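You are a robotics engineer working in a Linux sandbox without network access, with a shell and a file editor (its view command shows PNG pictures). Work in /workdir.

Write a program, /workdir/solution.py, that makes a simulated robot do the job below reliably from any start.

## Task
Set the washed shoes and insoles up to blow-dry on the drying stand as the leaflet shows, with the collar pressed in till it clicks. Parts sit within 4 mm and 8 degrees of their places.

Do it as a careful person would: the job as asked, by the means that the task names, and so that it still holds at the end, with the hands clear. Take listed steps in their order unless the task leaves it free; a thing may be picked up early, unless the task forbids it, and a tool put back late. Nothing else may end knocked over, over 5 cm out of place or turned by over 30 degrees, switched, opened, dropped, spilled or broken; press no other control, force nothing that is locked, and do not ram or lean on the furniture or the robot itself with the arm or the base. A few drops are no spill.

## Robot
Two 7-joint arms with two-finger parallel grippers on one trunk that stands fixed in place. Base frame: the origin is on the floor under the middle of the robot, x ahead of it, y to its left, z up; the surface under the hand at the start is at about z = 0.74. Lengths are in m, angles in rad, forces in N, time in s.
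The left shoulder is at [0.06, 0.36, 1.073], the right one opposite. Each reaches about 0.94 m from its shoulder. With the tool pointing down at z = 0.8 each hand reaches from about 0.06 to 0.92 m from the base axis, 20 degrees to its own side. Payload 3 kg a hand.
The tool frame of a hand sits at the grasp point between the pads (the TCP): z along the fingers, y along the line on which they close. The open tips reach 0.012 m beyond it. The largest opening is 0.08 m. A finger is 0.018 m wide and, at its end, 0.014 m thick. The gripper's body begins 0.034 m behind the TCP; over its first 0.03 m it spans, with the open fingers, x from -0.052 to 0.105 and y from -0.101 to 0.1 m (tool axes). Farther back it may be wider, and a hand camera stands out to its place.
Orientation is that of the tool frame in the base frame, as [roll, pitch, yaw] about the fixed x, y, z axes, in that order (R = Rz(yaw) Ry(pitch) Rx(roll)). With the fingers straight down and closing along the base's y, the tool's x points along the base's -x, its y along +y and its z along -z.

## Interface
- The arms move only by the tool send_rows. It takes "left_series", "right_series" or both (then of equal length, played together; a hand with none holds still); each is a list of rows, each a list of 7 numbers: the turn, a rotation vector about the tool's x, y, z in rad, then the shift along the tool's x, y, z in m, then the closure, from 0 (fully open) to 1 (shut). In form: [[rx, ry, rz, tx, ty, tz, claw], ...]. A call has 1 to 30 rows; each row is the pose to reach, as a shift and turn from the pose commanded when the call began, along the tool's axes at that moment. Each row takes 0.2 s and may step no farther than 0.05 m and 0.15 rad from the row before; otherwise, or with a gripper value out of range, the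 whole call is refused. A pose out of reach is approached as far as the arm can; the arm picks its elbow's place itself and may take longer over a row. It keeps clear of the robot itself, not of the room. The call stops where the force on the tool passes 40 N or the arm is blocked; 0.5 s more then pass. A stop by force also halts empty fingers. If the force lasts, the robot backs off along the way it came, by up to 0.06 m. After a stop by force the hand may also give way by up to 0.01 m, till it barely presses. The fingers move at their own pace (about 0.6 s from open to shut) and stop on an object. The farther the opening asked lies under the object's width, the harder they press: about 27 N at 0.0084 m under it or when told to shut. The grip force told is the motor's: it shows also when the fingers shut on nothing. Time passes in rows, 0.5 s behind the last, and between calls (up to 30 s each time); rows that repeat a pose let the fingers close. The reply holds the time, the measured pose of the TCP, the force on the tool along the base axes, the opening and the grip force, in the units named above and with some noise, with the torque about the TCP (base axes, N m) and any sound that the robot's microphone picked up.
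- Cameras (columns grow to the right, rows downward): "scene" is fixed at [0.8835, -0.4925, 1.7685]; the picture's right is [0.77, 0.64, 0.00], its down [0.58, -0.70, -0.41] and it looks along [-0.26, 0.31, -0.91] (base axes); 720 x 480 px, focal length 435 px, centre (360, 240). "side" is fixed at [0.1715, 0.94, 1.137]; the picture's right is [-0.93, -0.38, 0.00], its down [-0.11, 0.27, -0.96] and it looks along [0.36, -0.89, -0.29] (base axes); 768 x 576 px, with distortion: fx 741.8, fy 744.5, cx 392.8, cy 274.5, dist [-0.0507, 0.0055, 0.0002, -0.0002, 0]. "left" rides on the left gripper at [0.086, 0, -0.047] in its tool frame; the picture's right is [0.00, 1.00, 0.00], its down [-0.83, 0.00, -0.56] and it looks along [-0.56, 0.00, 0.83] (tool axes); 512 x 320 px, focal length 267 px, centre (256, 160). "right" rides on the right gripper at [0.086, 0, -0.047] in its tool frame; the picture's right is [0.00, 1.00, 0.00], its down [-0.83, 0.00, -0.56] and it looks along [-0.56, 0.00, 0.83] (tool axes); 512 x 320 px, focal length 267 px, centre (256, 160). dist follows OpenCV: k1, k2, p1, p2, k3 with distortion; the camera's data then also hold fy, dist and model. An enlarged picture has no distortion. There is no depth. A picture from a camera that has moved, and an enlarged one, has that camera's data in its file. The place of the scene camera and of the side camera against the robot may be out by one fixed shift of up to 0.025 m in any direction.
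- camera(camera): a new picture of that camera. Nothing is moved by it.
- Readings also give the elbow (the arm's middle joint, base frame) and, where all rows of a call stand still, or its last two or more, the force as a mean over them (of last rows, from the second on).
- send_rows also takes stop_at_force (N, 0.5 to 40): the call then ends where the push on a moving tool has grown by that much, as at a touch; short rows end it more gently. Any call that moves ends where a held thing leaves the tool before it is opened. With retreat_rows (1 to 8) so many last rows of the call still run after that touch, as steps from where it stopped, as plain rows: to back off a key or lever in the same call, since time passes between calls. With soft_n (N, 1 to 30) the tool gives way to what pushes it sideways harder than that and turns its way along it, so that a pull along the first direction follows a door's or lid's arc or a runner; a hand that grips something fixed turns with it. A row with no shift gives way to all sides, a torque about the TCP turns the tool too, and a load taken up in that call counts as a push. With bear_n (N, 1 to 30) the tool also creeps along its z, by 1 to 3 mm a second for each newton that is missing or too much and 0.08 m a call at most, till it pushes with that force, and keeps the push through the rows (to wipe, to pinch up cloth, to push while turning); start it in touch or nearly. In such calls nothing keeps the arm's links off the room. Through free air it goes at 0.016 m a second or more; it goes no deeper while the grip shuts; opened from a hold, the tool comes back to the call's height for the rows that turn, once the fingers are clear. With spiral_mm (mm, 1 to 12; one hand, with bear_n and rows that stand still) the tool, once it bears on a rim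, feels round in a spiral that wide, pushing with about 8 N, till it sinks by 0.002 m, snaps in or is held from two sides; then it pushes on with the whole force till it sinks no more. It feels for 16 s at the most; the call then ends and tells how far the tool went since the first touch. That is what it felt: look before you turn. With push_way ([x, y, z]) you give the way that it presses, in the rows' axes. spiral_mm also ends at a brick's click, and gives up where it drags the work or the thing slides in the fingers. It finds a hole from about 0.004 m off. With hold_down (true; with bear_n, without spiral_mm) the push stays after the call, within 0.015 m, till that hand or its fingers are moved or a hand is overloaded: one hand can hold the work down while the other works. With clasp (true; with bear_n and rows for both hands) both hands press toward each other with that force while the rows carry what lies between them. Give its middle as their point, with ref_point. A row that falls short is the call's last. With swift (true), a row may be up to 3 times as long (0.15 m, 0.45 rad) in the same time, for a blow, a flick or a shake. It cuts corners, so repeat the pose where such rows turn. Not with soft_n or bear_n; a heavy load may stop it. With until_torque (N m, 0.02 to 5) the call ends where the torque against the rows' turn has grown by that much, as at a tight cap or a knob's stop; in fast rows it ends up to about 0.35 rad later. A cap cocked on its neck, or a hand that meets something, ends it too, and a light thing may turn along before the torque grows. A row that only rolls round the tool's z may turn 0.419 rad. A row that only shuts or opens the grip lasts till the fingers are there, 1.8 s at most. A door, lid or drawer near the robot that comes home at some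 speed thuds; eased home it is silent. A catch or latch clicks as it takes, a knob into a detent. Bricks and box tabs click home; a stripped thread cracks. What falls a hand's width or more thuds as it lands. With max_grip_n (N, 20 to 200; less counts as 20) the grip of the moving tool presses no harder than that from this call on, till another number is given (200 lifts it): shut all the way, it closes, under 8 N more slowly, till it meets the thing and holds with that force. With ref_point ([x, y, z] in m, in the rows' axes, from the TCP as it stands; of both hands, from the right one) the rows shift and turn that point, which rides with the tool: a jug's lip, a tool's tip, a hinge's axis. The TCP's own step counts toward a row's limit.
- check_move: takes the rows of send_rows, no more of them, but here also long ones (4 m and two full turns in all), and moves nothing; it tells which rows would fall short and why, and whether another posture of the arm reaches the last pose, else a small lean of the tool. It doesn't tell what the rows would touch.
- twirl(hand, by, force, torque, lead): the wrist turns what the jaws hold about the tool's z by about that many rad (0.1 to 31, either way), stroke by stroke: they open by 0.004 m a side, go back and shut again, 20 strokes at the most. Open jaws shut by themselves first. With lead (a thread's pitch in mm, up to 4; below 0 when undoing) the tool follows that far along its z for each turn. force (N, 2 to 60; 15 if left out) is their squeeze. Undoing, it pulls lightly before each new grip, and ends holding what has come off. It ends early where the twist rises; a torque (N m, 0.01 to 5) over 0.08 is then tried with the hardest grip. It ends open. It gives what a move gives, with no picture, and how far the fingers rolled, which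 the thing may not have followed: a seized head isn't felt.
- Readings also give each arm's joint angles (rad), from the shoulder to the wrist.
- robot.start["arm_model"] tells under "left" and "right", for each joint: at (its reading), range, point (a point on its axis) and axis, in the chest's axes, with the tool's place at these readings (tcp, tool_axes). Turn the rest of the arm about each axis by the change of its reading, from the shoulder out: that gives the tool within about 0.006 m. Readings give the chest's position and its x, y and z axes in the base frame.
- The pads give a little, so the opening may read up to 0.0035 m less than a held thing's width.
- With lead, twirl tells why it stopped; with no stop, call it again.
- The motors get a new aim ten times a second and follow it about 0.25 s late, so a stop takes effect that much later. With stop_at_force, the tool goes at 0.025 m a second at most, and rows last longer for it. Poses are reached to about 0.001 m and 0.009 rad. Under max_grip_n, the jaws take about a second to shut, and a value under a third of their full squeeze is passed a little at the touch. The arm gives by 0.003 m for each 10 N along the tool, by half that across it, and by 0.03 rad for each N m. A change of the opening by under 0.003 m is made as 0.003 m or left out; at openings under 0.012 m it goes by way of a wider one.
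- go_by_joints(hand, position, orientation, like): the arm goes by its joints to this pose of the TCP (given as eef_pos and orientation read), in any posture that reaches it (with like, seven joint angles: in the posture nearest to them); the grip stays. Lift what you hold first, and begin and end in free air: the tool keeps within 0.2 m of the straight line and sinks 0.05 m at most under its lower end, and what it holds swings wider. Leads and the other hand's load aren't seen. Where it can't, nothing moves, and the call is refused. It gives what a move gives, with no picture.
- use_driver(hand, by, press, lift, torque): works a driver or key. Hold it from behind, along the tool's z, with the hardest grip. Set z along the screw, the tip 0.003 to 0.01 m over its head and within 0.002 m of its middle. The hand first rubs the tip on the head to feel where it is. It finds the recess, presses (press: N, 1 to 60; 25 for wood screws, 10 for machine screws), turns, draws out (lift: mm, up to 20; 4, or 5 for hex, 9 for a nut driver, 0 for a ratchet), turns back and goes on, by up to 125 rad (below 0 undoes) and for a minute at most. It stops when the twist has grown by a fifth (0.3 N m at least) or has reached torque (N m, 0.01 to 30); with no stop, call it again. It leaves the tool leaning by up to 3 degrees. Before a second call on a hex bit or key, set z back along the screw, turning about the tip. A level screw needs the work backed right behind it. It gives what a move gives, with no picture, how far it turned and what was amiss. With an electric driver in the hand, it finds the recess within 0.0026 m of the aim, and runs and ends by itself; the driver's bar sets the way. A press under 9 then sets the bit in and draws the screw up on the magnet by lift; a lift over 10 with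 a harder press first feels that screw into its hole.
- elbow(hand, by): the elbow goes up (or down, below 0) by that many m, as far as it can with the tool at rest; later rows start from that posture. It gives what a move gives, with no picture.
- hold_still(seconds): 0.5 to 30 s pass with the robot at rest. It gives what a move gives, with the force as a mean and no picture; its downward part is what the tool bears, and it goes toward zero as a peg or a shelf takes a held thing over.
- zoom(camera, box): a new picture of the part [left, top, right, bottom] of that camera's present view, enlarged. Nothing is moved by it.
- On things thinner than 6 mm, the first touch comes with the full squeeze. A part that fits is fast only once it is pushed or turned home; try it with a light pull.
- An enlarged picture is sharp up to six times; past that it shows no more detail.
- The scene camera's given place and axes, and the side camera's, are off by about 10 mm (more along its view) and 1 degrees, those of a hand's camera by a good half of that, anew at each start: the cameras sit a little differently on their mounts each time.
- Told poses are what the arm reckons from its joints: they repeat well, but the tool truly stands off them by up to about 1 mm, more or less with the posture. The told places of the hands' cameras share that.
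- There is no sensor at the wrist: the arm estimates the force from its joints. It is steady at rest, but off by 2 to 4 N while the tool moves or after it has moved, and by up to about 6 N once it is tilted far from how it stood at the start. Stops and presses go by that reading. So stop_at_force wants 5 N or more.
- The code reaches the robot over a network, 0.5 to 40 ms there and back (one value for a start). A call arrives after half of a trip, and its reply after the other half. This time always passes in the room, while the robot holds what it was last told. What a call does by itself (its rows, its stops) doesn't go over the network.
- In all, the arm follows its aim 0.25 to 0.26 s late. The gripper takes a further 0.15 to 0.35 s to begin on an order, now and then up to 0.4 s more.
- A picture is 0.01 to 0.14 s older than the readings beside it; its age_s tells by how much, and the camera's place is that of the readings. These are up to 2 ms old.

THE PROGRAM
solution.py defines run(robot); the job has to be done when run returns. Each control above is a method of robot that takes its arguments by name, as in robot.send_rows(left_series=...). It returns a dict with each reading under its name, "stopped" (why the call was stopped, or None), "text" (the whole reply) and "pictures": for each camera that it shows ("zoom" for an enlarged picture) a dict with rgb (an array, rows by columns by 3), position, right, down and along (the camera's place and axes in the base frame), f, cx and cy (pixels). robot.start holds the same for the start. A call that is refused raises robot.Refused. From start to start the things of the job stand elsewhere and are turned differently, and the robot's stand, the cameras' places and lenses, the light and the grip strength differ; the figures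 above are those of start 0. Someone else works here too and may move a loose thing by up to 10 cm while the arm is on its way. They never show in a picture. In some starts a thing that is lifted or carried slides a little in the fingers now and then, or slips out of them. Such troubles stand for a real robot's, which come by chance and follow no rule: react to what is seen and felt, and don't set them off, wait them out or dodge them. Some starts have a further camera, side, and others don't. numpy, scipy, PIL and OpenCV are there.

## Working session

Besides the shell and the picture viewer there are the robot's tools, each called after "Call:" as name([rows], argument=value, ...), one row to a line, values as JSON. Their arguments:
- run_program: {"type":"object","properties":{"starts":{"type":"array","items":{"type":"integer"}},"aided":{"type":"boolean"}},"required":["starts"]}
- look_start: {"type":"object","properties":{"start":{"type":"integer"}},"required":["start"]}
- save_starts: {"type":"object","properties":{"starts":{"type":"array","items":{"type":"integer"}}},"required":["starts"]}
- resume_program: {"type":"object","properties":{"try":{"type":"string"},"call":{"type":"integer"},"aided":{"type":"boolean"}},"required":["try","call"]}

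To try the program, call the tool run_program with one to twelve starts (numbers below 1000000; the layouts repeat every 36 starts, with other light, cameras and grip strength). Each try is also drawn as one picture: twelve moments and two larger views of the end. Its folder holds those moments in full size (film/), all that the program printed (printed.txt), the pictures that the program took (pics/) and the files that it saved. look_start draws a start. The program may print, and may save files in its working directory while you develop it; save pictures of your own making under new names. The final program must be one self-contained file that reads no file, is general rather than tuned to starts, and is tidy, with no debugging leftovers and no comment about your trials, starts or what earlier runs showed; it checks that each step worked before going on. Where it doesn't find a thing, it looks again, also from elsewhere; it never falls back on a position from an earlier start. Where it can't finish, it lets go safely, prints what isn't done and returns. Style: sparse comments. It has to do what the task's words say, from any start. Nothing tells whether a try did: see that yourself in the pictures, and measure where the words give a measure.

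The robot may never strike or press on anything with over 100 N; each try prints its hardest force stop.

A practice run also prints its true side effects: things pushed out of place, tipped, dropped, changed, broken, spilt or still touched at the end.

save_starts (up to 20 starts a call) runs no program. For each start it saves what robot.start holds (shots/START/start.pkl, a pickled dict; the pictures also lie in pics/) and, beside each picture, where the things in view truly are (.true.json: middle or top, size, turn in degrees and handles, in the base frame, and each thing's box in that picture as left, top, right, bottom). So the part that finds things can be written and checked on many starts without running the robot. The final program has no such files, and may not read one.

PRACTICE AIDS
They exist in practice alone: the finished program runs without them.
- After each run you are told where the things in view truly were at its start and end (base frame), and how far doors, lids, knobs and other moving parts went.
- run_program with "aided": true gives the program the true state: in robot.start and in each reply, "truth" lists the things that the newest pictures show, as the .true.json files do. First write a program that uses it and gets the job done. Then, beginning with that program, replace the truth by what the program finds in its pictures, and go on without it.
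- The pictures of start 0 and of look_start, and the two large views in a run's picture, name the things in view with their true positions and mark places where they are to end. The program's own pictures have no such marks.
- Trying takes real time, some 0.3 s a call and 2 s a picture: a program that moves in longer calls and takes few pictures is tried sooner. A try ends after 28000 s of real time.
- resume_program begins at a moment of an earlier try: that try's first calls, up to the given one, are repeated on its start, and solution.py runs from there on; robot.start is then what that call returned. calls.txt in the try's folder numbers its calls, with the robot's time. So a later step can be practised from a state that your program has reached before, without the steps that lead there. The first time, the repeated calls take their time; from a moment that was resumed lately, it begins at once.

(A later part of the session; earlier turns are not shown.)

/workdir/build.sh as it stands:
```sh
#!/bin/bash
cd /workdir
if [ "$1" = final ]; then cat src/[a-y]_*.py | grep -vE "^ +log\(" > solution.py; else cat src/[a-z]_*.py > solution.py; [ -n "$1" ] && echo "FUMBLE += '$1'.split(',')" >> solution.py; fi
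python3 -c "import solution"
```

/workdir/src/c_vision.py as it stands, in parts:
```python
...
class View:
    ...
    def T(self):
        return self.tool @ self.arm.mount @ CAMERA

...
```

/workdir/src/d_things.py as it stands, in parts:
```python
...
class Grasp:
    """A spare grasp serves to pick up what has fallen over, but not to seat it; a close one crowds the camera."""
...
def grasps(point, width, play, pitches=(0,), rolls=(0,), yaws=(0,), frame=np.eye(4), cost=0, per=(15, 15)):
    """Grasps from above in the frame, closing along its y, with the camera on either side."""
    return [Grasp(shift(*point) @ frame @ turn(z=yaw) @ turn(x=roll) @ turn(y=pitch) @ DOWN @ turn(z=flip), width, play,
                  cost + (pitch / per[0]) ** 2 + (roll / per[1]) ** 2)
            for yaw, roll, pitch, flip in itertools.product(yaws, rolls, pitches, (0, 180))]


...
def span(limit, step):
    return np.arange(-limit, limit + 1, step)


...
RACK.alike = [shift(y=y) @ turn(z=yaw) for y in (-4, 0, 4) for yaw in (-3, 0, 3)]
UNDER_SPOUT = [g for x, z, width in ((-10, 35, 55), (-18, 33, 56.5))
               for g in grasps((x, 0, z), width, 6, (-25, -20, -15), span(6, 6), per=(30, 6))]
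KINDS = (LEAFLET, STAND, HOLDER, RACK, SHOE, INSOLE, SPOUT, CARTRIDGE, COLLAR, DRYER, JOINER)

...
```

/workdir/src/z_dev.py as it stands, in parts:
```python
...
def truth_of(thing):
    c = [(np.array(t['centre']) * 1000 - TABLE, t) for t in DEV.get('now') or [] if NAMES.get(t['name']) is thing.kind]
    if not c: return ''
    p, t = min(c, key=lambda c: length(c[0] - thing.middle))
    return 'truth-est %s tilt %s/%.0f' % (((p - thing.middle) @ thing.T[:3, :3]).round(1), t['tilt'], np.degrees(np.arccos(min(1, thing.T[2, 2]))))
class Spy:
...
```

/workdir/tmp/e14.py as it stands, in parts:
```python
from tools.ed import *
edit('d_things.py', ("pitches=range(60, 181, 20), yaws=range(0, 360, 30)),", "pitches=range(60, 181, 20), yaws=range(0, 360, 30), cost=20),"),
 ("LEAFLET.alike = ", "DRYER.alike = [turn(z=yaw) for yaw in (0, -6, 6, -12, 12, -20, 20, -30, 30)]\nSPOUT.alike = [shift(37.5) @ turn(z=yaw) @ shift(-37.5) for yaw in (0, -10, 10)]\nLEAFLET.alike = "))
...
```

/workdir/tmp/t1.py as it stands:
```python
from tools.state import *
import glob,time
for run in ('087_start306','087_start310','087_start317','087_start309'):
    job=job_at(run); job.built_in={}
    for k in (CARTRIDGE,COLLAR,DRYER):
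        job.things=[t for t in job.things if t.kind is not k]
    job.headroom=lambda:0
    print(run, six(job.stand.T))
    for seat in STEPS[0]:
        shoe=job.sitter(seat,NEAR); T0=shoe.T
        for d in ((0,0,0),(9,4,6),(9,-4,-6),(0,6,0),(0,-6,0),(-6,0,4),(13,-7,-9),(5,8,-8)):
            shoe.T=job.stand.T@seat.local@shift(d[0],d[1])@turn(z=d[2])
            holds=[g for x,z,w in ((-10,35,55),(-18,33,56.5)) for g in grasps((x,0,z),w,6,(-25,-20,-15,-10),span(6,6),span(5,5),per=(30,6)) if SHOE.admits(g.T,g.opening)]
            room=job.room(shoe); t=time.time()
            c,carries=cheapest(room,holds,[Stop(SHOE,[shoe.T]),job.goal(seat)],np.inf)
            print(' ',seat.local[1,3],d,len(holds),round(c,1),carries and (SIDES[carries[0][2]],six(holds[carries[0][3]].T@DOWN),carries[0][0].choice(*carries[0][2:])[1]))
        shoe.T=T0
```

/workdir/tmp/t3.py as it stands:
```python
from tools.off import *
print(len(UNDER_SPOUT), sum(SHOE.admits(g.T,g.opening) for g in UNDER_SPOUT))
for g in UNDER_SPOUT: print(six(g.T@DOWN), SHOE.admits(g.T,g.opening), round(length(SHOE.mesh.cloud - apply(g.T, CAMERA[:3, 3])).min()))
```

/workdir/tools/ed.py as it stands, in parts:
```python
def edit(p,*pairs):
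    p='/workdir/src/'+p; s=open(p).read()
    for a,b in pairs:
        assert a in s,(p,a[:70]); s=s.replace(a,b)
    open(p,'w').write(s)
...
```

Call:
run_program(starts=[323,317,324,329], aided=true)

```text
start 323: the program ran to its end; ended at 1290 s after 930 calls; force stops 0; side effects: none; picture: runs/089_start323/film.png
truly, at the start (base frame, m): drying stand middle [0.717, -0.037, 0.761], turned -90.0 degrees; washed green shoe middle [0.45, 0.243, 0.774], turned 116.0 degrees; washed insole middle [0.776, 0.276, 0.782], turned -86.0 degrees; pipe joiner middle [0.467, 0.009, 0.771], turned -171.0 degrees; air spout middle [0.633, -0.296, 0.768], turned 127.0 degrees; washed green shoe middle [0.652, 0.301, 0.774], turned -82.0 degrees; washed insole middle [0.816, 0.279, 0.782], turned -86.0 degrees; pipe joiner middle [0.508, -0.243, 0.771], turned 110.0 degrees; air spout middle [0.416, -0.254, 0.768], turned 86.0 degrees; scent cartridge middle [0.519, -0.501, 0.751], turned 180.0 degrees; travel hair dryer middle [0.809, -0.435, 0.761], turned 93.0 degrees; dryer collar middle [0.621, -0.475, 0.76], turned -163.0 degrees; wooden dryer holder middle [0.788, -0.29, 0.758], turned -90.0 degrees; wooden insole holder middle [0.798, 0.278, 0.76], turned -86.0 degrees
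truly, at the end (base frame, m): drying stand middle [0.718, -0.037, 0.761], turned -90.0 degrees; washed green shoe middle [0.674, 0.023, 0.786], turned -90.0 degrees; washed insole middle [0.614, 0.025, 0.784], turned -90.0 degrees; pipe joiner middle [0.674, -0.104, 0.789], turned 169.0 degrees; air spout middle [0.761, -0.065, 0.822], turned -90.0 degrees; washed green shoe middle [0.762, 0.023, 0.786], turned -90.0 degrees; washed insole middle [0.822, 0.022, 0.784], turned -90.0 degrees; pipe joiner middle [0.761, -0.104, 0.789], turned 101.0 degrees; air spout middle [0.675, -0.065, 0.822], turned -92.0 degrees; scent cartridge middle [0.717, -0.17, 0.769], turned -91.0 degrees; travel hair dryer middle [0.717, -0.214, 0.855], turned -90.0 degrees; dryer collar middle [0.718, -0.169, 0.794], turned -123.0 degrees
All parts are in place.
sho 0.5/0/0 sho 0.6/0/0 ins 1.9/0/3 ins 2.6/0/5 joi 0.8/0/3 joi 1.0/0/3 spo 3.6/-2/4 spo 3.4/0/4 car 1.4/-1/0 col 0.5/0/0 dry 2.9/0/2
real 770 robot 1290 calls 929 q3 0.83

start 317: the program ran to its end; ended at 1434 s after 992 calls; force stops 0; side effects: none; picture: runs/089_start317/film.png
truly, at the start (base frame, m): drying stand middle [0.571, 0.066, 0.761], turned 177.0 degrees; washed green shoe middle [0.505, 0.423, 0.774], turned 141.0 degrees; washed insole middle [0.764, 0.306, 0.782], turned -90.0 degrees; pipe joiner middle [0.539, -0.334, 0.771], turned 58.0 degrees; air spout middle [0.764, -0.152, 0.768], turned -171.0 degrees; washed green shoe middle [0.664, 0.362, 0.774], turned -80.0 degrees; washed insole middle [0.804, 0.306, 0.782], turned -90.0 degrees; pipe joiner middle [0.627, -0.123, 0.771], turned 74.0 degrees; air spout middle [0.454, -0.149, 0.768], turned 8.0 degrees;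 scent cartridge middle [0.601, -0.189, 0.751], turned 156.0 degrees; travel hair dryer middle [0.823, -0.343, 0.761], turned 57.0 degrees; dryer collar middle [0.667, -0.369, 0.76], turned -106.0 degrees; wooden insole holder middle [0.786, 0.306, 0.76], turned -90.0 degrees; wooden dryer holder middle [0.788, -0.24, 0.758], turned -90.0 degrees
truly, at the end (base frame, m): drying stand middle [0.571, 0.066, 0.761], turned 177.0 degrees; washed green shoe middle [0.627, 0.019, 0.786], turned 177.0 degrees; washed insole middle [0.627, -0.041, 0.784], turned 177.0 degrees; pipe joiner middle [0.501, 0.026, 0.789], turned 53.0 degrees; air spout middle [0.541, 0.024, 0.822], turned 177.0 degrees; washed green shoe middle [0.633, 0.106, 0.786], turned 177.0 degrees; washed insole middle [0.638, 0.166, 0.784], turned 177.0 degrees; pipe joiner middle [0.506, 0.114, 0.789], turned 98.0 degrees; air spout middle [0.546, 0.112, 0.822], turned 177.0 degrees; scent cartridge middle [0.439, 0.074, 0.769], turned 177.0 degrees; travel hair dryer middle [0.395, 0.075, 0.855], turned 178.0 degrees; dryer collar middle [0.439, 0.073, 0.794], turned -150.0 degrees
All parts are in place.
sho 1.1/0/0 sho 0.9/0/0 ins 1.7/0/3 ins 2.5/0/5 joi 0.7/0/3 joi 0.7/0/3 spo 4.1/0/4 spo 4.0/0/4 car 0.5/0/0 col 0.6/0/0 dry 1.9/1/2
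real 823 robot 1434 calls 991 q3 0.67

start 324: the program ran to its end; ended at 1226 s after 867 calls; force stops 0; side effects: none; picture: runs/089_start324/film.png
truly, at the start (base frame, m): drying stand middle [0.454, 0.006, 0.761], turned 167.0 degrees; washed green shoe middle [0.485, 0.389, 0.774], turned 102.0 degrees; washed insole middle [0.673, 0.359, 0.782], turned -83.0 degrees; pipe joiner middle [0.561, -0.199, 0.771], turned 19.0 degrees; air spout middle [0.573, -0.433, 0.768], turned -80.0 degrees; washed green shoe middle [0.514, 0.221, 0.774], turned 5.0 degrees; washed insole middle [0.712, 0.363, 0.782], turned -83.0 degrees; pipe joiner middle [0.362, -0.224, 0.771], turned -17.0 degrees; air spout middle [0.717, -0.106, 0.768], turned -76.0 degrees; scent cartridge middle [0.513, -0.264, 0.751], turned -13.0 degrees; travel hair dryer middle [0.813, -0.38, 0.761], turned 40.0 degrees; dryer collar middle [0.733, -0.447, 0.76], turned 90.0 degrees; wooden insole holder middle [0.694, 0.361, 0.76], turned -83.0 degrees; wooden dryer holder middle [0.738, -0.24, 0.758], turned -90.0 degrees; leaflet middle [0.894, 0.036, 0.873], turned -88.0 degrees
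truly, at the end (base frame, m): drying stand middle [0.454, 0.007, 0.761], turned 167.0 degrees; washed green shoe middle [0.504, -0.05, 0.786], turned 168.0 degrees; washed insole middle [0.491, -0.108, 0.784], turned 167.0 degrees; pipe joiner middle [0.399, 0.064, 0.789], turned 66.0 degrees; air spout middle [0.417, -0.03, 0.822], turned 168.0 degrees; washed green shoe middle [0.524, 0.036, 0.786], turned 167.0 degrees; washed insole middle [0.535, 0.095, 0.784], turned 167.0 degrees; pipe joiner middle [0.379, -0.021, 0.789], turned 55.0 degrees; air spout middle [0.437, 0.056, 0.822], turned 167.0 degrees; scent cartridge middle [0.326, 0.036, 0.769], turned 167.0 degrees; travel hair dryer middle [0.283, 0.047, 0.855], turned 166.0 degrees; dryer collar middle [0.326, 0.036, 0.794], turned 60.0 degrees
All parts are in place.
sho 2.0/0/0 sho 1.7/1/0 ins 2.1/0/5 ins 1.9/0/5 joi 1.5/0/3 joi 0.8/0/2 spo 3.7/0/4 spo 3.4/1/4 car 0.6/0/0 col 0.5/0/0 dry 1.8/-1/2
real 745 robot 1226 calls 866 q3 0.72

start 329: the program ran to its end; ended at 1460 s after 1100 calls; force stops 0; side effects: none; picture: runs/089_start329/film.png
truly, at the start (base frame, m): drying stand middle [0.733, 0.126, 0.761], turned -89.0 degrees; washed green shoe middle [0.466, 0.356, 0.774], turned 3.0 degrees; washed insole middle [0.827, 0.415, 0.782], turned -88.0 degrees; pipe joiner middle [0.643, -0.151, 0.771], turned 50.0 degrees; air spout middle [0.783, -0.276, 0.768], turned 114.0 degrees; washed green shoe middle [0.718, 0.459, 0.774], turned -95.0 degrees; washed insole middle [0.867, 0.416, 0.782], turned -88.0 degrees; pipe joiner middle [0.648, -0.268, 0.771], turned -163.0 degrees; air spout middle [0.749, -0.113, 0.768], turned -89.0 degrees; scent cartridge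 middle [0.572, -0.117, 0.751], turned -109.0 degrees; travel hair dryer middle [0.975, -0.281, 0.762], turned -34.0 degrees; dryer collar middle [0.566, -0.322, 0.76], turned -137.0 degrees; wooden dryer holder middle [0.838, -0.14, 0.758], turned -90.0 degrees
truly, at the end (base frame, m): drying stand middle [0.734, 0.126, 0.761], turned -89.0 degrees; washed green shoe middle [0.777, 0.186, 0.786], turned -89.0 degrees; washed insole middle [0.837, 0.188, 0.784], turned -89.0 degrees; pipe joiner middle [0.691, 0.058, 0.789], turned 80.0 degrees; air spout middle [0.691, 0.097, 0.822], turned -90.0 degrees; washed green shoe middle [0.69, 0.184, 0.786], turned -89.0 degrees; washed insole middle [0.629, 0.185, 0.784], turned -89.0 degrees; pipe joiner middle [0.778, 0.059, 0.789], turned -145.0 degrees; air spout middle [0.779, 0.099, 0.822], turned -91.0 degrees; scent cartridge middle [0.735, -0.007, 0.769], turned -90.0 degrees; travel hair dryer middle [0.736, -0.05, 0.856], turned -90.0 degrees; dryer collar middle [0.735, -0.006, 0.794], turned -110.0 degrees
All parts are in place.
sho 1.3/0/0 sho 0.5/0/0 ins 1.7/0/5 ins 1.9/0/5 joi 1.0/0/3 joi 0.9/0/3 spo 3.5/-1/4 spo 4.2/-2/4 car 0.8/-1/0 col 0.5/0/0 dry 1.3/-1/1
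real 844 robot 1460 calls 1099 q3 2.06
```

```bash
cd /workdir && for r in runs/089_*; do echo == $r; grep -E "SHOVE|MISHAP|placed|TAKE|plan |NUDGE|LEFT ON" $r/log.txt | awk '/SHOVE/{f=1} f' | cut -c1-150 | grep -v "plan .* 1 Stop" | sed 's/truth-est/te/; s/  */ /g' | head -44; done
```

```text
== runs/089_start317
[556 790s] SHOVE 1 [-0.8 2.7 0. 0. 0. -0.2] 18.75798967483593
[556 790s] TAKE right shoe grasp [-10. 0. 35. 0. -15. 0.] opening 67 tool [639. 19.6 47. -0. -15. 177.5]
[582 822s] placed [-0.3 0.3 0. 0. 0. 0.2] [0.5 0.2] te [ 5.6 -0.6 0.5] tilt 0/0
[582 822s] MISHAP SHOVED
[611 879s] TAKE left shoe grasp [-10. 0. 35. 0. -15. 0.] opening 67 tool [633.2 17. 47. -0. -15. 177.9]
[637 907s] placed [ 0. 0. 0. 0. -0. 0.1] [0. 0.1] te [-1.6 0.9 0.5] tilt 0/0
[637 907s] TAKE left spout grasp [ 17. 0. 47. 0. 0. -180.] opening 40 tool [530. 113.6 102.2 -1.5 5.3 -2.6]
[667 942s] placed [-1.1 -0.1 0.1 -0. -0. -0. ] [1.1 0. ] te [ 0. -0.1 0.2] tilt 4/4
[667 942s] TAKE left cartridge grasp [ 0. 0. 22. 0. 0. -180.] opening 21.8 tool [ 601.7 -188.3 22. 0. 0. -24.5]
[681 962s] MISHAP the cartridge slipped out of the fingers
[717 1019s] TAKE left cartridge grasp [ 0. 0. 22. 0. 0. -180.] opening 21.8 tool [ 599.9 -188.6 23. 0.6 0.7 -24.4]
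[751 1064s] placed [-0.1 -0.8 -0. 0. 0. -0.1] [0.8 0.1] te [ 0.8 0.6 -0.3] tilt 0/0
[754 1072s] TAKE right collar grasp [ 0. 0. 30. 0. 0. 0.] opening 74 tool [ 667.1 -368.6 30. 0. 0. 45. ]
[770 1093s] MISHAP the collar slipped out of the fingers
[802 1144s] TAKE right collar grasp [ 0. 0. 30. 0. 0. 0.] opening 74 tool [ 553.2 -250.7 30. -0. -0. 62.9]
[833 1186s] placed [ 0.3 -0.1 -0. -0. 0. -165. ] [0.3 0. ] te [-0.5 -0.3 -0. ] tilt 0/0
[833 1186s] SHOVE 1 [-0.5 2.2 0. 0. 0. -3.8] 19.49461867070896
[837 1197s] TAKE left shoe grasp [-10. 0. 35. 0. -15. 0.] opening 67 tool [640.9 19.4 47. -0. -15. 177.7]
[863 1225s] placed [-1. -0. 0. 0. -0. 0.1] [1. 0.1] te [-0.7 0.1 0.5] tilt 0/0
[863 1225s] MISHAP SHOVED
[885 1260s] TAKE left shoe grasp [-10. 0. 35. 0. 25. 180.] opening 62 tool [641.2 15.5 47. 0. 25. -7.7]
[911 1292s] placed [ 1.2 0.3 -0. 0. 0. 0.2] [1.2 0.2] te [-0.4 0.5 0.5] tilt 0/0
[911 1292s] plan dryer 42.3 1 Handover
[915 1314s] TAKE right dryer grasp [ -2.1 6.4 63.2 -180. -75. 108. ] opening 69.5 tool [ 793.3 -375.6 31.5 12.7 -20.3 -36.3]
[945 1364s] plan dryer 12.1 1 InHand
[969 1395s] placed [ 0.2 0. 0. -0. 0. 0.8] [0.6 0.8] te [-1.2 1. 0.1] tilt 2/2
== runs/089_start323
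[353 485s] SHOVE 1 [ 6.4 4.8 0. 0. 0. -1.4] 30.996165162900397
[356 494s] TAKE left shoe grasp [-10. 0. 35. 6.2 -14.9 -1.6] opening 67 tool [760.4 32.8 47. 6.2 -14.9 -92. ]
[383 525s] placed [ 1.5 1. 0. -0. 0. -0.4] [1.8 0.4] te [-0.7 -0.3 0.5] tilt 0/0
[383 525s] MISHAP SHOVED
[405 561s] TAKE left shoe grasp [-10. 0. 35. 0. 25. 180.] opening 62 tool [767.6 25.9 47. 0. 25. 88.1]
[438 608s] placed [-2.4 -1.8 -0. -0. -0. 2.2] [3. 2.2] te [ 0.5 -1. 0.5] tilt 0/0
[441 619s] TAKE left shoe grasp [-10. 0. 35. 0. 25. 180.] opening 67 tool [759.6 34.9 47. -0. 25. 92.3]
[466 640s] placed [ 1.4 0.4 0. -0. 0. 0.3] [1.4 0.3] te [ 1. -0.1 0.5] tilt 0/0
[466 640s] TAKE left spout grasp [17. 0. 47. 0. 0. 0.] opening 40 tool [674.5 -81. 102. -2.1 -3.6 -90.9]
[493 672s] placed [ 0. 0.4 -0. -0.1 -0. -0.8] [0.5 0.8] te [ 0.9 -0.2 0.1] tilt 4/4
[497 681s] TAKE right cartridge grasp [ 0. 0. 22. 0. 0. -180.] opening 21.8 tool [ 519.2 -499.6 22. 0. 0. 0.2]
[531 721s] placed [ 0.9 -0.5 0. 0. 0. -0.5] [1.1 0.5] te [-0.6 0.5 -0.2] tilt 0/0
[531 721s] TAKE right collar grasp [ 0. 0. 30. 0. 0. 0.] opening 74 tool [ 620.9 -475.1 30. -0. -0. 35.2]
[565 762s] placed [ 1. -0.3 0. 0. 0. 165. ] [1.1 0. ] te [ 1.3 -0.7 0. ] tilt 0/0
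[565 762s] SHOVE 1 [-3.1 4.8 0. 0. 0. -4.9] 29.602833355434463
[568 771s] TAKE left shoe grasp [-10. 0. 35. 0. 25. 180.] opening 67 tool [761.6 31.6 47. -0. 25. 90.3]
[595 801s] placed [ 0. -0.2 0. -0. 0. 0.2] [0.2 0.2] te [ 1.1 -0.5 0.5] tilt 0/0
[595 801s] MISHAP SHOVED
[619 843s] TAKE left shoe grasp [-10. 0. 35. 0. -15. 0.] opening 62 tool [767.2 33.4 47. 0. -15. -94.5]
[646 878s] placed [ 0.2 0.6 -0. -0. -0. 0.4] [0.6 0.4] te [-0.2 0. 0.5] tilt 0/0
[649 891s] TAKE right insole grasp [-15. 0. 34. 0. 15. 180.] opening 11 tool [614.6 35.5 46. -3.1 15. 89.5]
[681 928s] placed [-1.2 1.1 0. 3.3 -0. 0.1] [1.3 3.3] te [ 1.3 -0.1 0.8] tilt 3/3
[685 936s] TAKE right spout grasp [ 17. 0. 47. 0. 0. -180.] opening 40 tool [762.9 -81.4 101.4 -0.1 3.8 87.3]
[709 961s] placed [-0.2 1. 0. -0.1 -0. -0.9] [1. 0.9] te [-0.6 0.2 0.2] tilt 4/4
[712 969s] TAKE left spout grasp [17. 0. 47. 0. 0. 0.] opening 40 tool [674.1 -81.7 101.9 -0.8 -4.7 -92.3]
[739 999s] placed [-0.2 0.1 0. -0. -0. -0.2] [0.2 0.2] te [ 1.2 -0.4 0.1] tilt 4/4
[739 999s] plan dryer 31.1 2 Stop
[743 1009s] TAKE right dryer grasp [ 0. 0. 65. -90. 90. 0.] opening 69.5 tool [ 805.4 -477. 25.5 6.2 5.2 -176.8]
[794 1095s] placed [ -0.4 1. -0.3 1.8 1.4 -74.2] [53.5 74.2] te [ 0.2 -0. 0.5] tilt 2/2
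[800 1108s] TAKE right dryer grasp [ 0. 0. 112. 0. 0. 160.] opening 76.4 tool [ 714.8 -169.8 158.3 0.6 -1.8 -4.3]
[835 1153s] placed [ 1.6 -0.4 0.1 0. 0. -0.3] [1.7 0.3] te [-1.3 1.5 0.1] tilt 2/2
[858 1200s] TAKE left spout grasp [17. 0. 47. 10. 0. 0.] opening 40 tool [762.6 -81.1 101.8 8.6 -3.7 -93.4]
[885 1231s] placed [ 0.7 1.2 -0. -0.1 -0. -1.8] [1.4 1.8] te [ 0.5 -0.8 0.1] tilt 4/4
[885 1231s] TAKE left spout grasp [17. 0. 47. 10. 0. 0.] opening 40 tool [762.3 -80.2 101.4 10. -4. -91.6]
[909 1254s] placed [-0. -0.1 0. -0. -0. -0.2] [0.1 0.2] te [ 0.8 -0.7 0.1] tilt 4/4
== runs/089_start324
[408 539s] SHOVE 0 [ 0.3 -3.1 0. 0. 0. 5.4] 19.98643755462288
[408 539s] TAKE right shoe grasp [-10. 0. 35. 0. -15. 0.] opening 67 tool [534.3 34.5 47. 0. -15. 167.2]
[442 583s] placed [-0.2 0.6 -0. -0. -0. 0.6] [0.7 0.6] te [-0.6 -0.3 0.5] tilt 0/0
[442 583s] MISHAP SHOVED
[469 637s] TAKE left shoe grasp [-10. 0. 35. 0. -15. 0.] opening 62 tool [532.2 37.3 47. 0. -15. 173.4]
[494 664s] placed [-1. 0.4 -0. 0. 0. 0. ] [1.1 0. ] te [-1.3 -0.1 0.5] tilt 0/0
[496 671s] TAKE right cartridge grasp [ 0. 0. 22. 0. 0. 0.] opening 21.8 tool [ 513.7 -264.4 22. 0. 0. -13.2]
[532 714s] placed [ 0. 0.5 -0. 0. -0. -0.5] [0.5 0.5] te [-0.8 -0.2 -0.3] tilt 0/0
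[532 714s] TAKE right collar grasp [ 0. 0. 30. 0. 0. 0.] opening 74 tool [ 733.3 -447.2 30. -0. -0. 32.2]
[572 764s] placed [ 0.1 0.2 -0. 0. -0. -165. ] [0.3 0. ] te [-0. 0.7 -0. ] tilt 0/0
[572 764s] SHOVE 1 [ 5.8 -4.7 0. 0. 0. 3.3] 24.936965463802068
[576 775s] TAKE left shoe grasp [-10. 0. 35. 0. -20. 0.] opening 67 tool [512.1 -51.4 47. 0. -20. 167.6]
[607 804s] placed [-0.4 1.1 -0. -0. -0. 0.6] [1.2 0.6] te [-0.6 0.1 0.5] tilt 0/0
[607 804s] MISHAP SHOVED
[626 842s] TAKE right shoe grasp [-10. 0. 35. 0. -15. 0.] opening 62 tool [508.7 -45. 47. 0. -15. 170.8]
[655 874s] placed [-0.2 -0.5 0. 0. 0. 0.6] [0.6 0.6] te [ 6.4 -0.7 0.5] tilt 0/0
[655 874s] plan dryer 41.7 1 Handover
[655 874s] TAKE right dryer grasp [ -2.1 6.4 63.2 -180. -75. 108. ] opening 69.5 tool [ 775.2 -402.3 32.1 11.7 -20.5 -53. ]
[664 902s] MISHAP the dryer is not where it was
[699 953s] TAKE right shoe grasp [-10. 0. 35. 0. -20. 0.] opening 67 tool [509.2 -50.8 47. 0. -20. 167.3]
[728 994s] placed [-0.3 1.1 -0. 0. 0. 1.6] [1.1 1.6] te [-1.3 -0.8 0.5] tilt 0/0
[728 994s] plan dryer 48.8 1 Handover
[730 1015s] TAKE right dryer grasp [ -1.1 6.7 63.2 -180. -75. 99. ] opening 69.5 tool [ 775.6 -402.4 32.5 3. -20.4 -50.6]
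[764 1072s] plan dryer 12.3 1 InHand
[788 1104s] placed [-0.6 0.1 -0. 0. 0. -1.3] [1.1 1.3] te [-0.2 -0.2 0.1] tilt 2/2
[811 1146s] TAKE right spout grasp [17. 0. 47. 0. 0. 0.] opening 40 tool [422.3 60.2 102.3 0.5 -4.5 170. ]
[841 1181s] placed [-0.7 -0.6 0. 0. -0. 0.1] [0.9 0.1] te [ 1. -0.3 0.1] tilt 4/4
== runs/089_start329
[575 725s] SHOVE 1 [ 0.2 4.1 0. 0. 0. -4.3] 24.244565575228314
[575 725s] TAKE left shoe grasp [-10. 0. 35. 0. -15. 0.] opening 62 tool [777.5 196.6 47. 0. -15. -89.3]
[602 752s] placed [ 7.3 0.7 -0. 0. 0. 0.4] [7.4 0.4] te [-1. -0.2 0.5] tilt 0/0
[602 752s] MISHAP SHOVED
[623 787s] TAKE left shoe grasp [-10. 0. 35. 0. 25. 180.] opening 62 tool [782.4 187.9 47. -0. 25. 86.5]
[659 834s] placed [-1.6 0.4 0. -0. 0. 0.8] [1.6 0.8] te [0.1 0.1 0.5] tilt 0/0
[662 845s] TAKE right cartridge grasp [ 0. 0. 22. 0. 0. -180.] opening 21.8 tool [ 571.5 -117.2 22. -0. -0. 70.5]
[696 882s] placed [ 0. -0.8 0. 0. 0. -0.4] [0.8 0.4] te [ 0.2 0.6 -0.3] tilt 0/0
[696 882s] TAKE right collar grasp [ 0. 0. 30. 0. 0. 0.] opening 74 tool [ 565.6 -322.5 30. 0. -0. 48. ]
[733 923s] placed [ 0.4 -0.2 -0. -0. 0. 165. ] [0.4 0. ] te [ 0.6 0.7 -0. ] tilt 0/0
[733 923s] SHOVE 0 [ 0.7 -2.2 0. 0. 0. 6. ] 25.01895491749982
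[743 939s] TAKE left shoe grasp [-10. 0. 35. 0. -15. 0.] opening 62 tool [689.8 195.1 47. 0. -15. -89.3]
[769 966s] placed [-0.3 2.2 -0. -0. -0. 1.4] [2.2 1.4] te [ 4.6 -0.7 0.5] tilt 0/0
[769 966s] MISHAP SHOVED
[787 994s] TAKE left shoe grasp [-10. 0. 35. 0. 25. 180.] opening 67 tool [688.2 188.3 47. -0. 25. 97.2]
[824 1037s] placed [-0.7 1. -0. -0. 0. 0.3] [1.3 0.3] te [0.1 0.3 0.5] tilt 0/0
[835 1050s] TAKE left spout grasp [17. 0. 47. 0. 0. 0.] opening 40 tool [691.2 80.2 102.2 -0.4 -4.5 -91.3]
[864 1082s] placed [-0.5 0.5 0. -0. -0. -0.3] [0.7 0.3] te [0. 0.2 0.2] tilt 4/4
[864 1082s] plan dryer 53.7 3 Stop
[867 1098s] TAKE right dryer grasp [ -3.1 6. 113.8 -0. 75. 117. ] opening 74.4 tool [ 913.8 -292.9 37. -20.8 -8.8 61.9]
[896 1136s] MISHAP the dryer slipped out of the fingers
[932 1197s] plan dryer 29.2 2 Stop
[932 1197s] TAKE right dryer grasp [ 0. 0. 65. -100. 90. 0.] opening 69.5 tool [430.8 0.6 25.5 -3.9 4.9 122.9]
[946 1223s] MISHAP the dryer slipped out of the fingers
[983 1286s] plan dryer 29.2 2 Stop
[983 1286s] TAKE right dryer grasp [ 0. 0. 65. -100. 90. 0.] opening 69.5 tool [501.9 6.9 25.6 -3.8 5.3 38.1]
[1026 1354s] placed [ 0.3 0.2 0.2 2.1 1.5 -90.3] [63. 90.4] te [-0.4 0.1 -0.3] tilt 2/1
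[1035 1369s] TAKE left dryer grasp [ 0. 0. 112. 0. 0. 20.] opening 76.4 tool [ 732. -6.3 158.7 0.8 1.3 -159.5]
[1075 1416s] placed [-1.1 0.7 -0. 0. 0. -0.4] [1.1 0.4] te [-0.2 0.3 1.1] tilt 1/2
```

```bash
cd /workdir && awk -F'[][ ]' '$2>=626 && $2<=656' runs/089_start324/log.txt | cut -c1-170; python3 - <<'E'
import cv2,glob,numpy as np
fs=[f for f in sorted(glob.glob('/workdir/runs/089_start324/fit_*shoe*.jpg')) if 626<=int(f.split('fit_')[1][:3])<=656][:6]+[f for f in sorted(glob.glob('/workdir/runs/089_start329/fit_*shoe*.jpg')) if 623<=int(f.split('fit_')[1][:3])<=660][:6]
ims=[cv2.putText(cv2.imread(f),f[-16:],(5,20),0,0.6,(0,0,255),2) for f in fs]
while len(ims)%3: ims.append(0*ims[0])
cv2.imwrite('/workdir/tmp/h1.png',np.vstack([np.hstack(ims[k:k+3]) for k in range(0,len(ims),3)]))
E
```

```text
[626 842s] TAKE right shoe grasp [-10.   0.  35.   0. -15.   0.] opening 62 tool [508.7 -45.   47.    0.  -15.  170.8]
[632 853s]  fit shoe 1 q 0.81 [498.6 -44.7  12.    0.   -0.  171. ] moved 1.3 0.2
[632 853s]  fit shoe 1 q 0.89 [505.5 -45.9  12.    0.   -0.  170.9] moved 2.1 0.2
[634 854s]  fit shoe 1 q 0.84 [505.  -45.7  12.    0.   -0.  170.9] moved 0.6 0.1
[640 863s]   open right 0 -> gap 58.2 F [1.2 1.5 1.5] q [ 0.36  0.58  0.2   2.04  0.09  0.73 -2.51]
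[641 863s]  grip shoe q 0.91 delta [-0.3  0.  -1.9  0.4 -3.6 -0. ]
[641 863s] PUT [503.5 -48.6  12.    0.   -0.  167.3] tool [513.3 -50.8  46.9   0.  -15.  167.3] F [1.2 1.5 1.5]
[646 866s] regrip 0.92 0.91 [-0.   0.2 -0.1  0.4 -0.1 -0.2]
[651 870s] touch: left -0.1
[651 870s] put: left -0.1
[652 872s]   open right 67 -> gap 67.2 F [1.4 0.9 1. ] q [ 0.36  0.57  0.2   2.06  0.11  0.71 -2.48]
[654 874s]  fit stand 1 q 0.78 [454.5   6.6   0.    0.   -0.  167.2] moved 0.9 0.2
[655 874s]  fit shoe 1 q 0.90 [503.6 -49.2  12.    0.   -0.  167.8] moved 0.6 0.6
[655 874s] placed [-0.2 -0.5  0.   0.   0.   0.6] [0.6 0.6] truth-est [ 6.4 -0.7  0.5] tilt 0/0
[655 874s] plan dryer 41.7 1 Handover
[655 874s] TAKE right dryer grasp [  -2.1    6.4   63.2 -180.   -75.   108. ] opening 69.5 tool [ 775.2 -402.3   32.1   11.7  -20.5  -53. ]
```

View /workdir/tmp/h1.png

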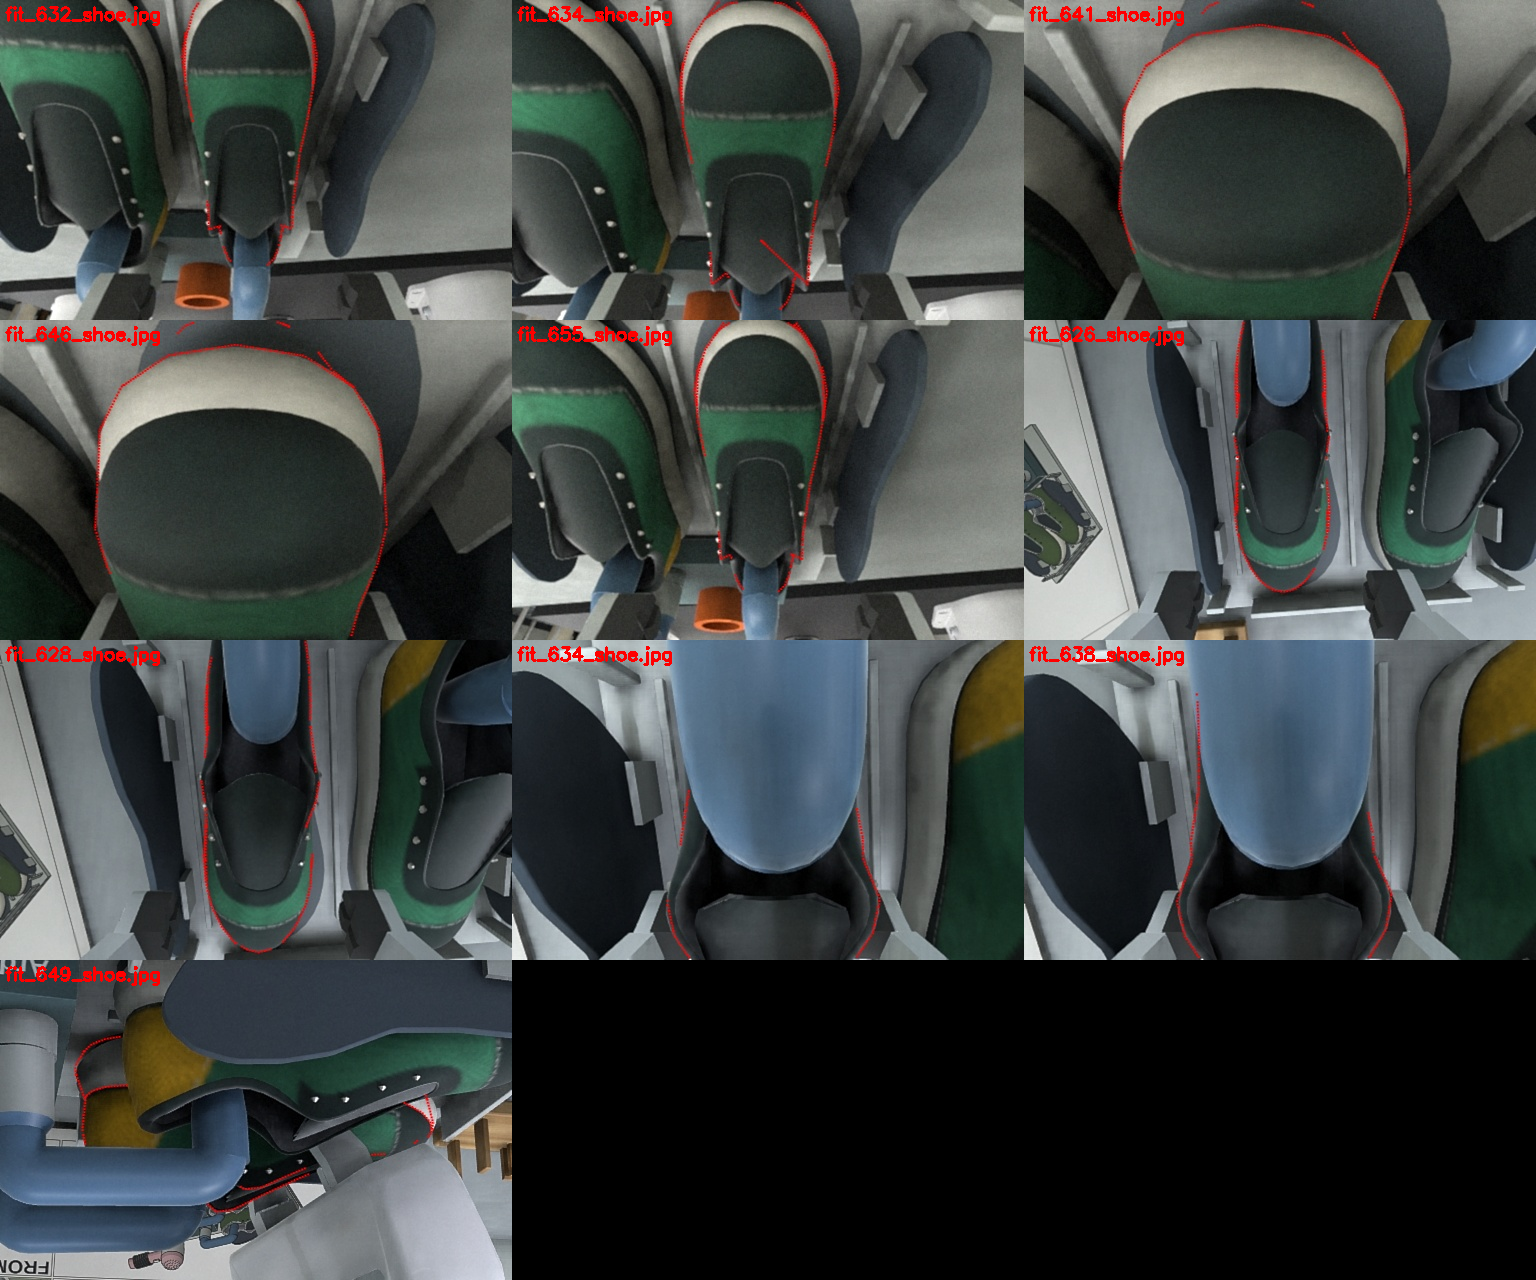

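```bash
cd /workdir && cat > tmp/e1.py <<'E'
from tools.ed import edit
edit('d_things.py',
("""UNDER_SPOUT = [g for x, z, width in ((-10, 35, 55), (-18, 33, 56.5))
               for g in grasps((x, 0, z), width, 6, (-25, -20, -15), span(6, 6), per=(30, 6))]
""", """# Grasps for a shoe under a spout; the camera has the better view from the heel's side.
UNDER_SPOUT = [Grasp(g.T, width, 6, g.cost + 8 * (g.T[0, 0] < 0)) for x, z, width in ((-10, 35, 55), (-18, 33, 56.5))
               for g in grasps((x, 0, z), width, 6, (-30, -25, -20, -15), span(6, 6), per=(30, 6))]
"""))
E
./py tmp/e1.py; ./build.sh && ./py tmp/t3.py | head -1; sed -i 's/holds=\[g for x,z,w.*/holds=UNDER_SPOUT/' tmp/t1.py; ./py tmp/t1.py | cut -c1-110 | head -40; rm -rf bak/src22; cp -r src bak/src22
```

```text
48 48
087_start306 [595.8 -42.6  -0.    0.    0.  -91.4]
  -44.0 (0, 0, 0) 48 20.9 ('right', array([-10.,   0.,  35.,   0.,  25., 180.]), 67)
  -44.0 (9, 4, 6) 48 25.8 ('right', array([-10.,   0.,  35.,   0.,  25., 180.]), 67)
  -44.0 (9, -4, -6) 48 25.6 ('right', array([-10.,   0.,  35.,   0.,  30., 180.]), 67)
  -44.0 (0, 6, 0) 48 23.1 ('right', array([-10.,   0.,  35.,   0.,  25., 180.]), 62)
  -44.0 (0, -6, 0) 48 26.2 ('right', array([-10.,   0.,  35.,   0.,  25., 180.]), 62)
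  -44.0 (-6, 0, 4) 48 21.0 ('right', array([-10.,   0.,  35.,   0.,  25., 180.]), 67)
  -44.0 (13, -7, -9) 48 27.4 ('right', array([-10.,   0.,  35.,   0.,  30., 180.]), 62)
  -44.0 (5, 8, -8) 48 inf []
  44.0 (0, 0, 0) 48 20.3 ('right', array([-10.,   0.,  35.,   0.,  25., 180.]), 67)
  44.0 (9, 4, 6) 48 25.3 ('right', array([-10.,   0.,  35.,   0.,  25., 180.]), 67)
  44.0 (9, -4, -6) 48 25.9 ('right', array([-10.,   0.,  35.,   0.,  25., 180.]), 67)
  44.0 (0, 6, 0) 48 25.8 ('right', array([-10.,   0.,  35.,   0.,  25., 180.]), 62)
  44.0 (0, -6, 0) 48 25.3 ('right', array([-10.,   0.,  35.,   0.,  25., 180.]), 62)
  44.0 (-6, 0, 4) 48 20.4 ('right', array([-10.,   0.,  35.,   0.,  25., 180.]), 67)
  44.0 (13, -7, -9) 48 27.6 ('left', array([-10.,   0.,  35.,   0.,  30., 180.]), 62)
  44.0 (5, 8, -8) 48 43.0 ('left', array([-10. ,   0. ,  35. ,   6.4, -19.9,  -2.2]), 67)
087_start310 [627.1  20.    0.    0.    0.  -89.9]
  -44.0 (0, 0, 0) 48 20.0 ('right', array([-10.,   0.,  35.,   0.,  25., 180.]), 67)
  -44.0 (9, 4, 6) 48 25.5 ('right', array([-10.,   0.,  35.,   0.,  25., 180.]), 67)
  -44.0 (9, -4, -6) 48 26.0 ('right', array([-10.,   0.,  35.,   0.,  25., 180.]), 67)
  -44.0 (0, 6, 0) 48 21.9 ('right', array([-10.,   0.,  35.,   0.,  25., 180.]), 62)
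  -44.0 (0, -6, 0) 48 27.3 ('right', array([-10.,   0.,  35.,   0.,  25., 180.]), 62)
  -44.0 (-6, 0, 4) 48 21.8 ('right', array([-10.,   0.,  35.,   0.,  25., 180.]), 67)
  -44.0 (13, -7, -9) 48 29.4 ('left', array([-10.,   0.,  35.,   0.,  30., 180.]), 62)
  -44.0 (5, 8, -8) 48 43.4 ('left', array([-10. ,   0. ,  35. ,   6.2, -14.9,  -1.6]), 67)
  44.0 (0, 0, 0) 48 22.2 ('left', array([-10.,   0.,  35.,   0.,  25., 180.]), 67)
  44.0 (9, 4, 6) 48 26.7 ('left', array([-10.,   0.,  35.,   0.,  30., 180.]), 67)
  44.0 (9, -4, -6) 48 26.4 ('left', array([-10.,   0.,  35.,   0.,  30., 180.]), 62)
  44.0 (0, 6, 0) 48 27.2 ('left', array([-10.,   0.,  35.,   0.,  25., 180.]), 62)
  44.0 (0, -6, 0) 48 25.5 ('left', array([-10.,   0.,  35.,   0.,  25., 180.]), 62)
  44.0 (-6, 0, 4) 48 22.0 ('left', array([-10.,   0.,  35.,   0.,  25., 180.]), 67)
  44.0 (13, -7, -9) 48 26.0 ('left', array([-10.,   0.,  35.,   0.,  30., 180.]), 62)
  44.0 (5, 8, -8) 48 41.3 ('left', array([-10. ,   0. ,  35. ,   6.2, -14.9,  -1.6]), 67)
087_start317 [571.2  66.5  -0.   -0.   -0.  176.8]
  -44.0 (0, 0, 0) 48 21.9 ('left', array([-10.,   0.,  35.,   0.,  25., 180.]), 67)
  -44.0 (9, 4, 6) 48 26.7 ('left', array([-10.,   0.,  35.,   0.,  30., 180.]), 62)
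  -44.0 (9, -4, -6) 48 26.5 ('left', array([-10.,   0.,  35.,   0.,  30., 180.]), 67)
  -44.0 (0, 6, 0) 48 23.4 ('left', array([-10.,   0.,  35.,   0.,  25., 180.]), 62)
  -44.0 (0, -6, 0) 48 26.3 ('left', array([-10.,   0.,  35.,   0.,  25., 180.]), 62)
```

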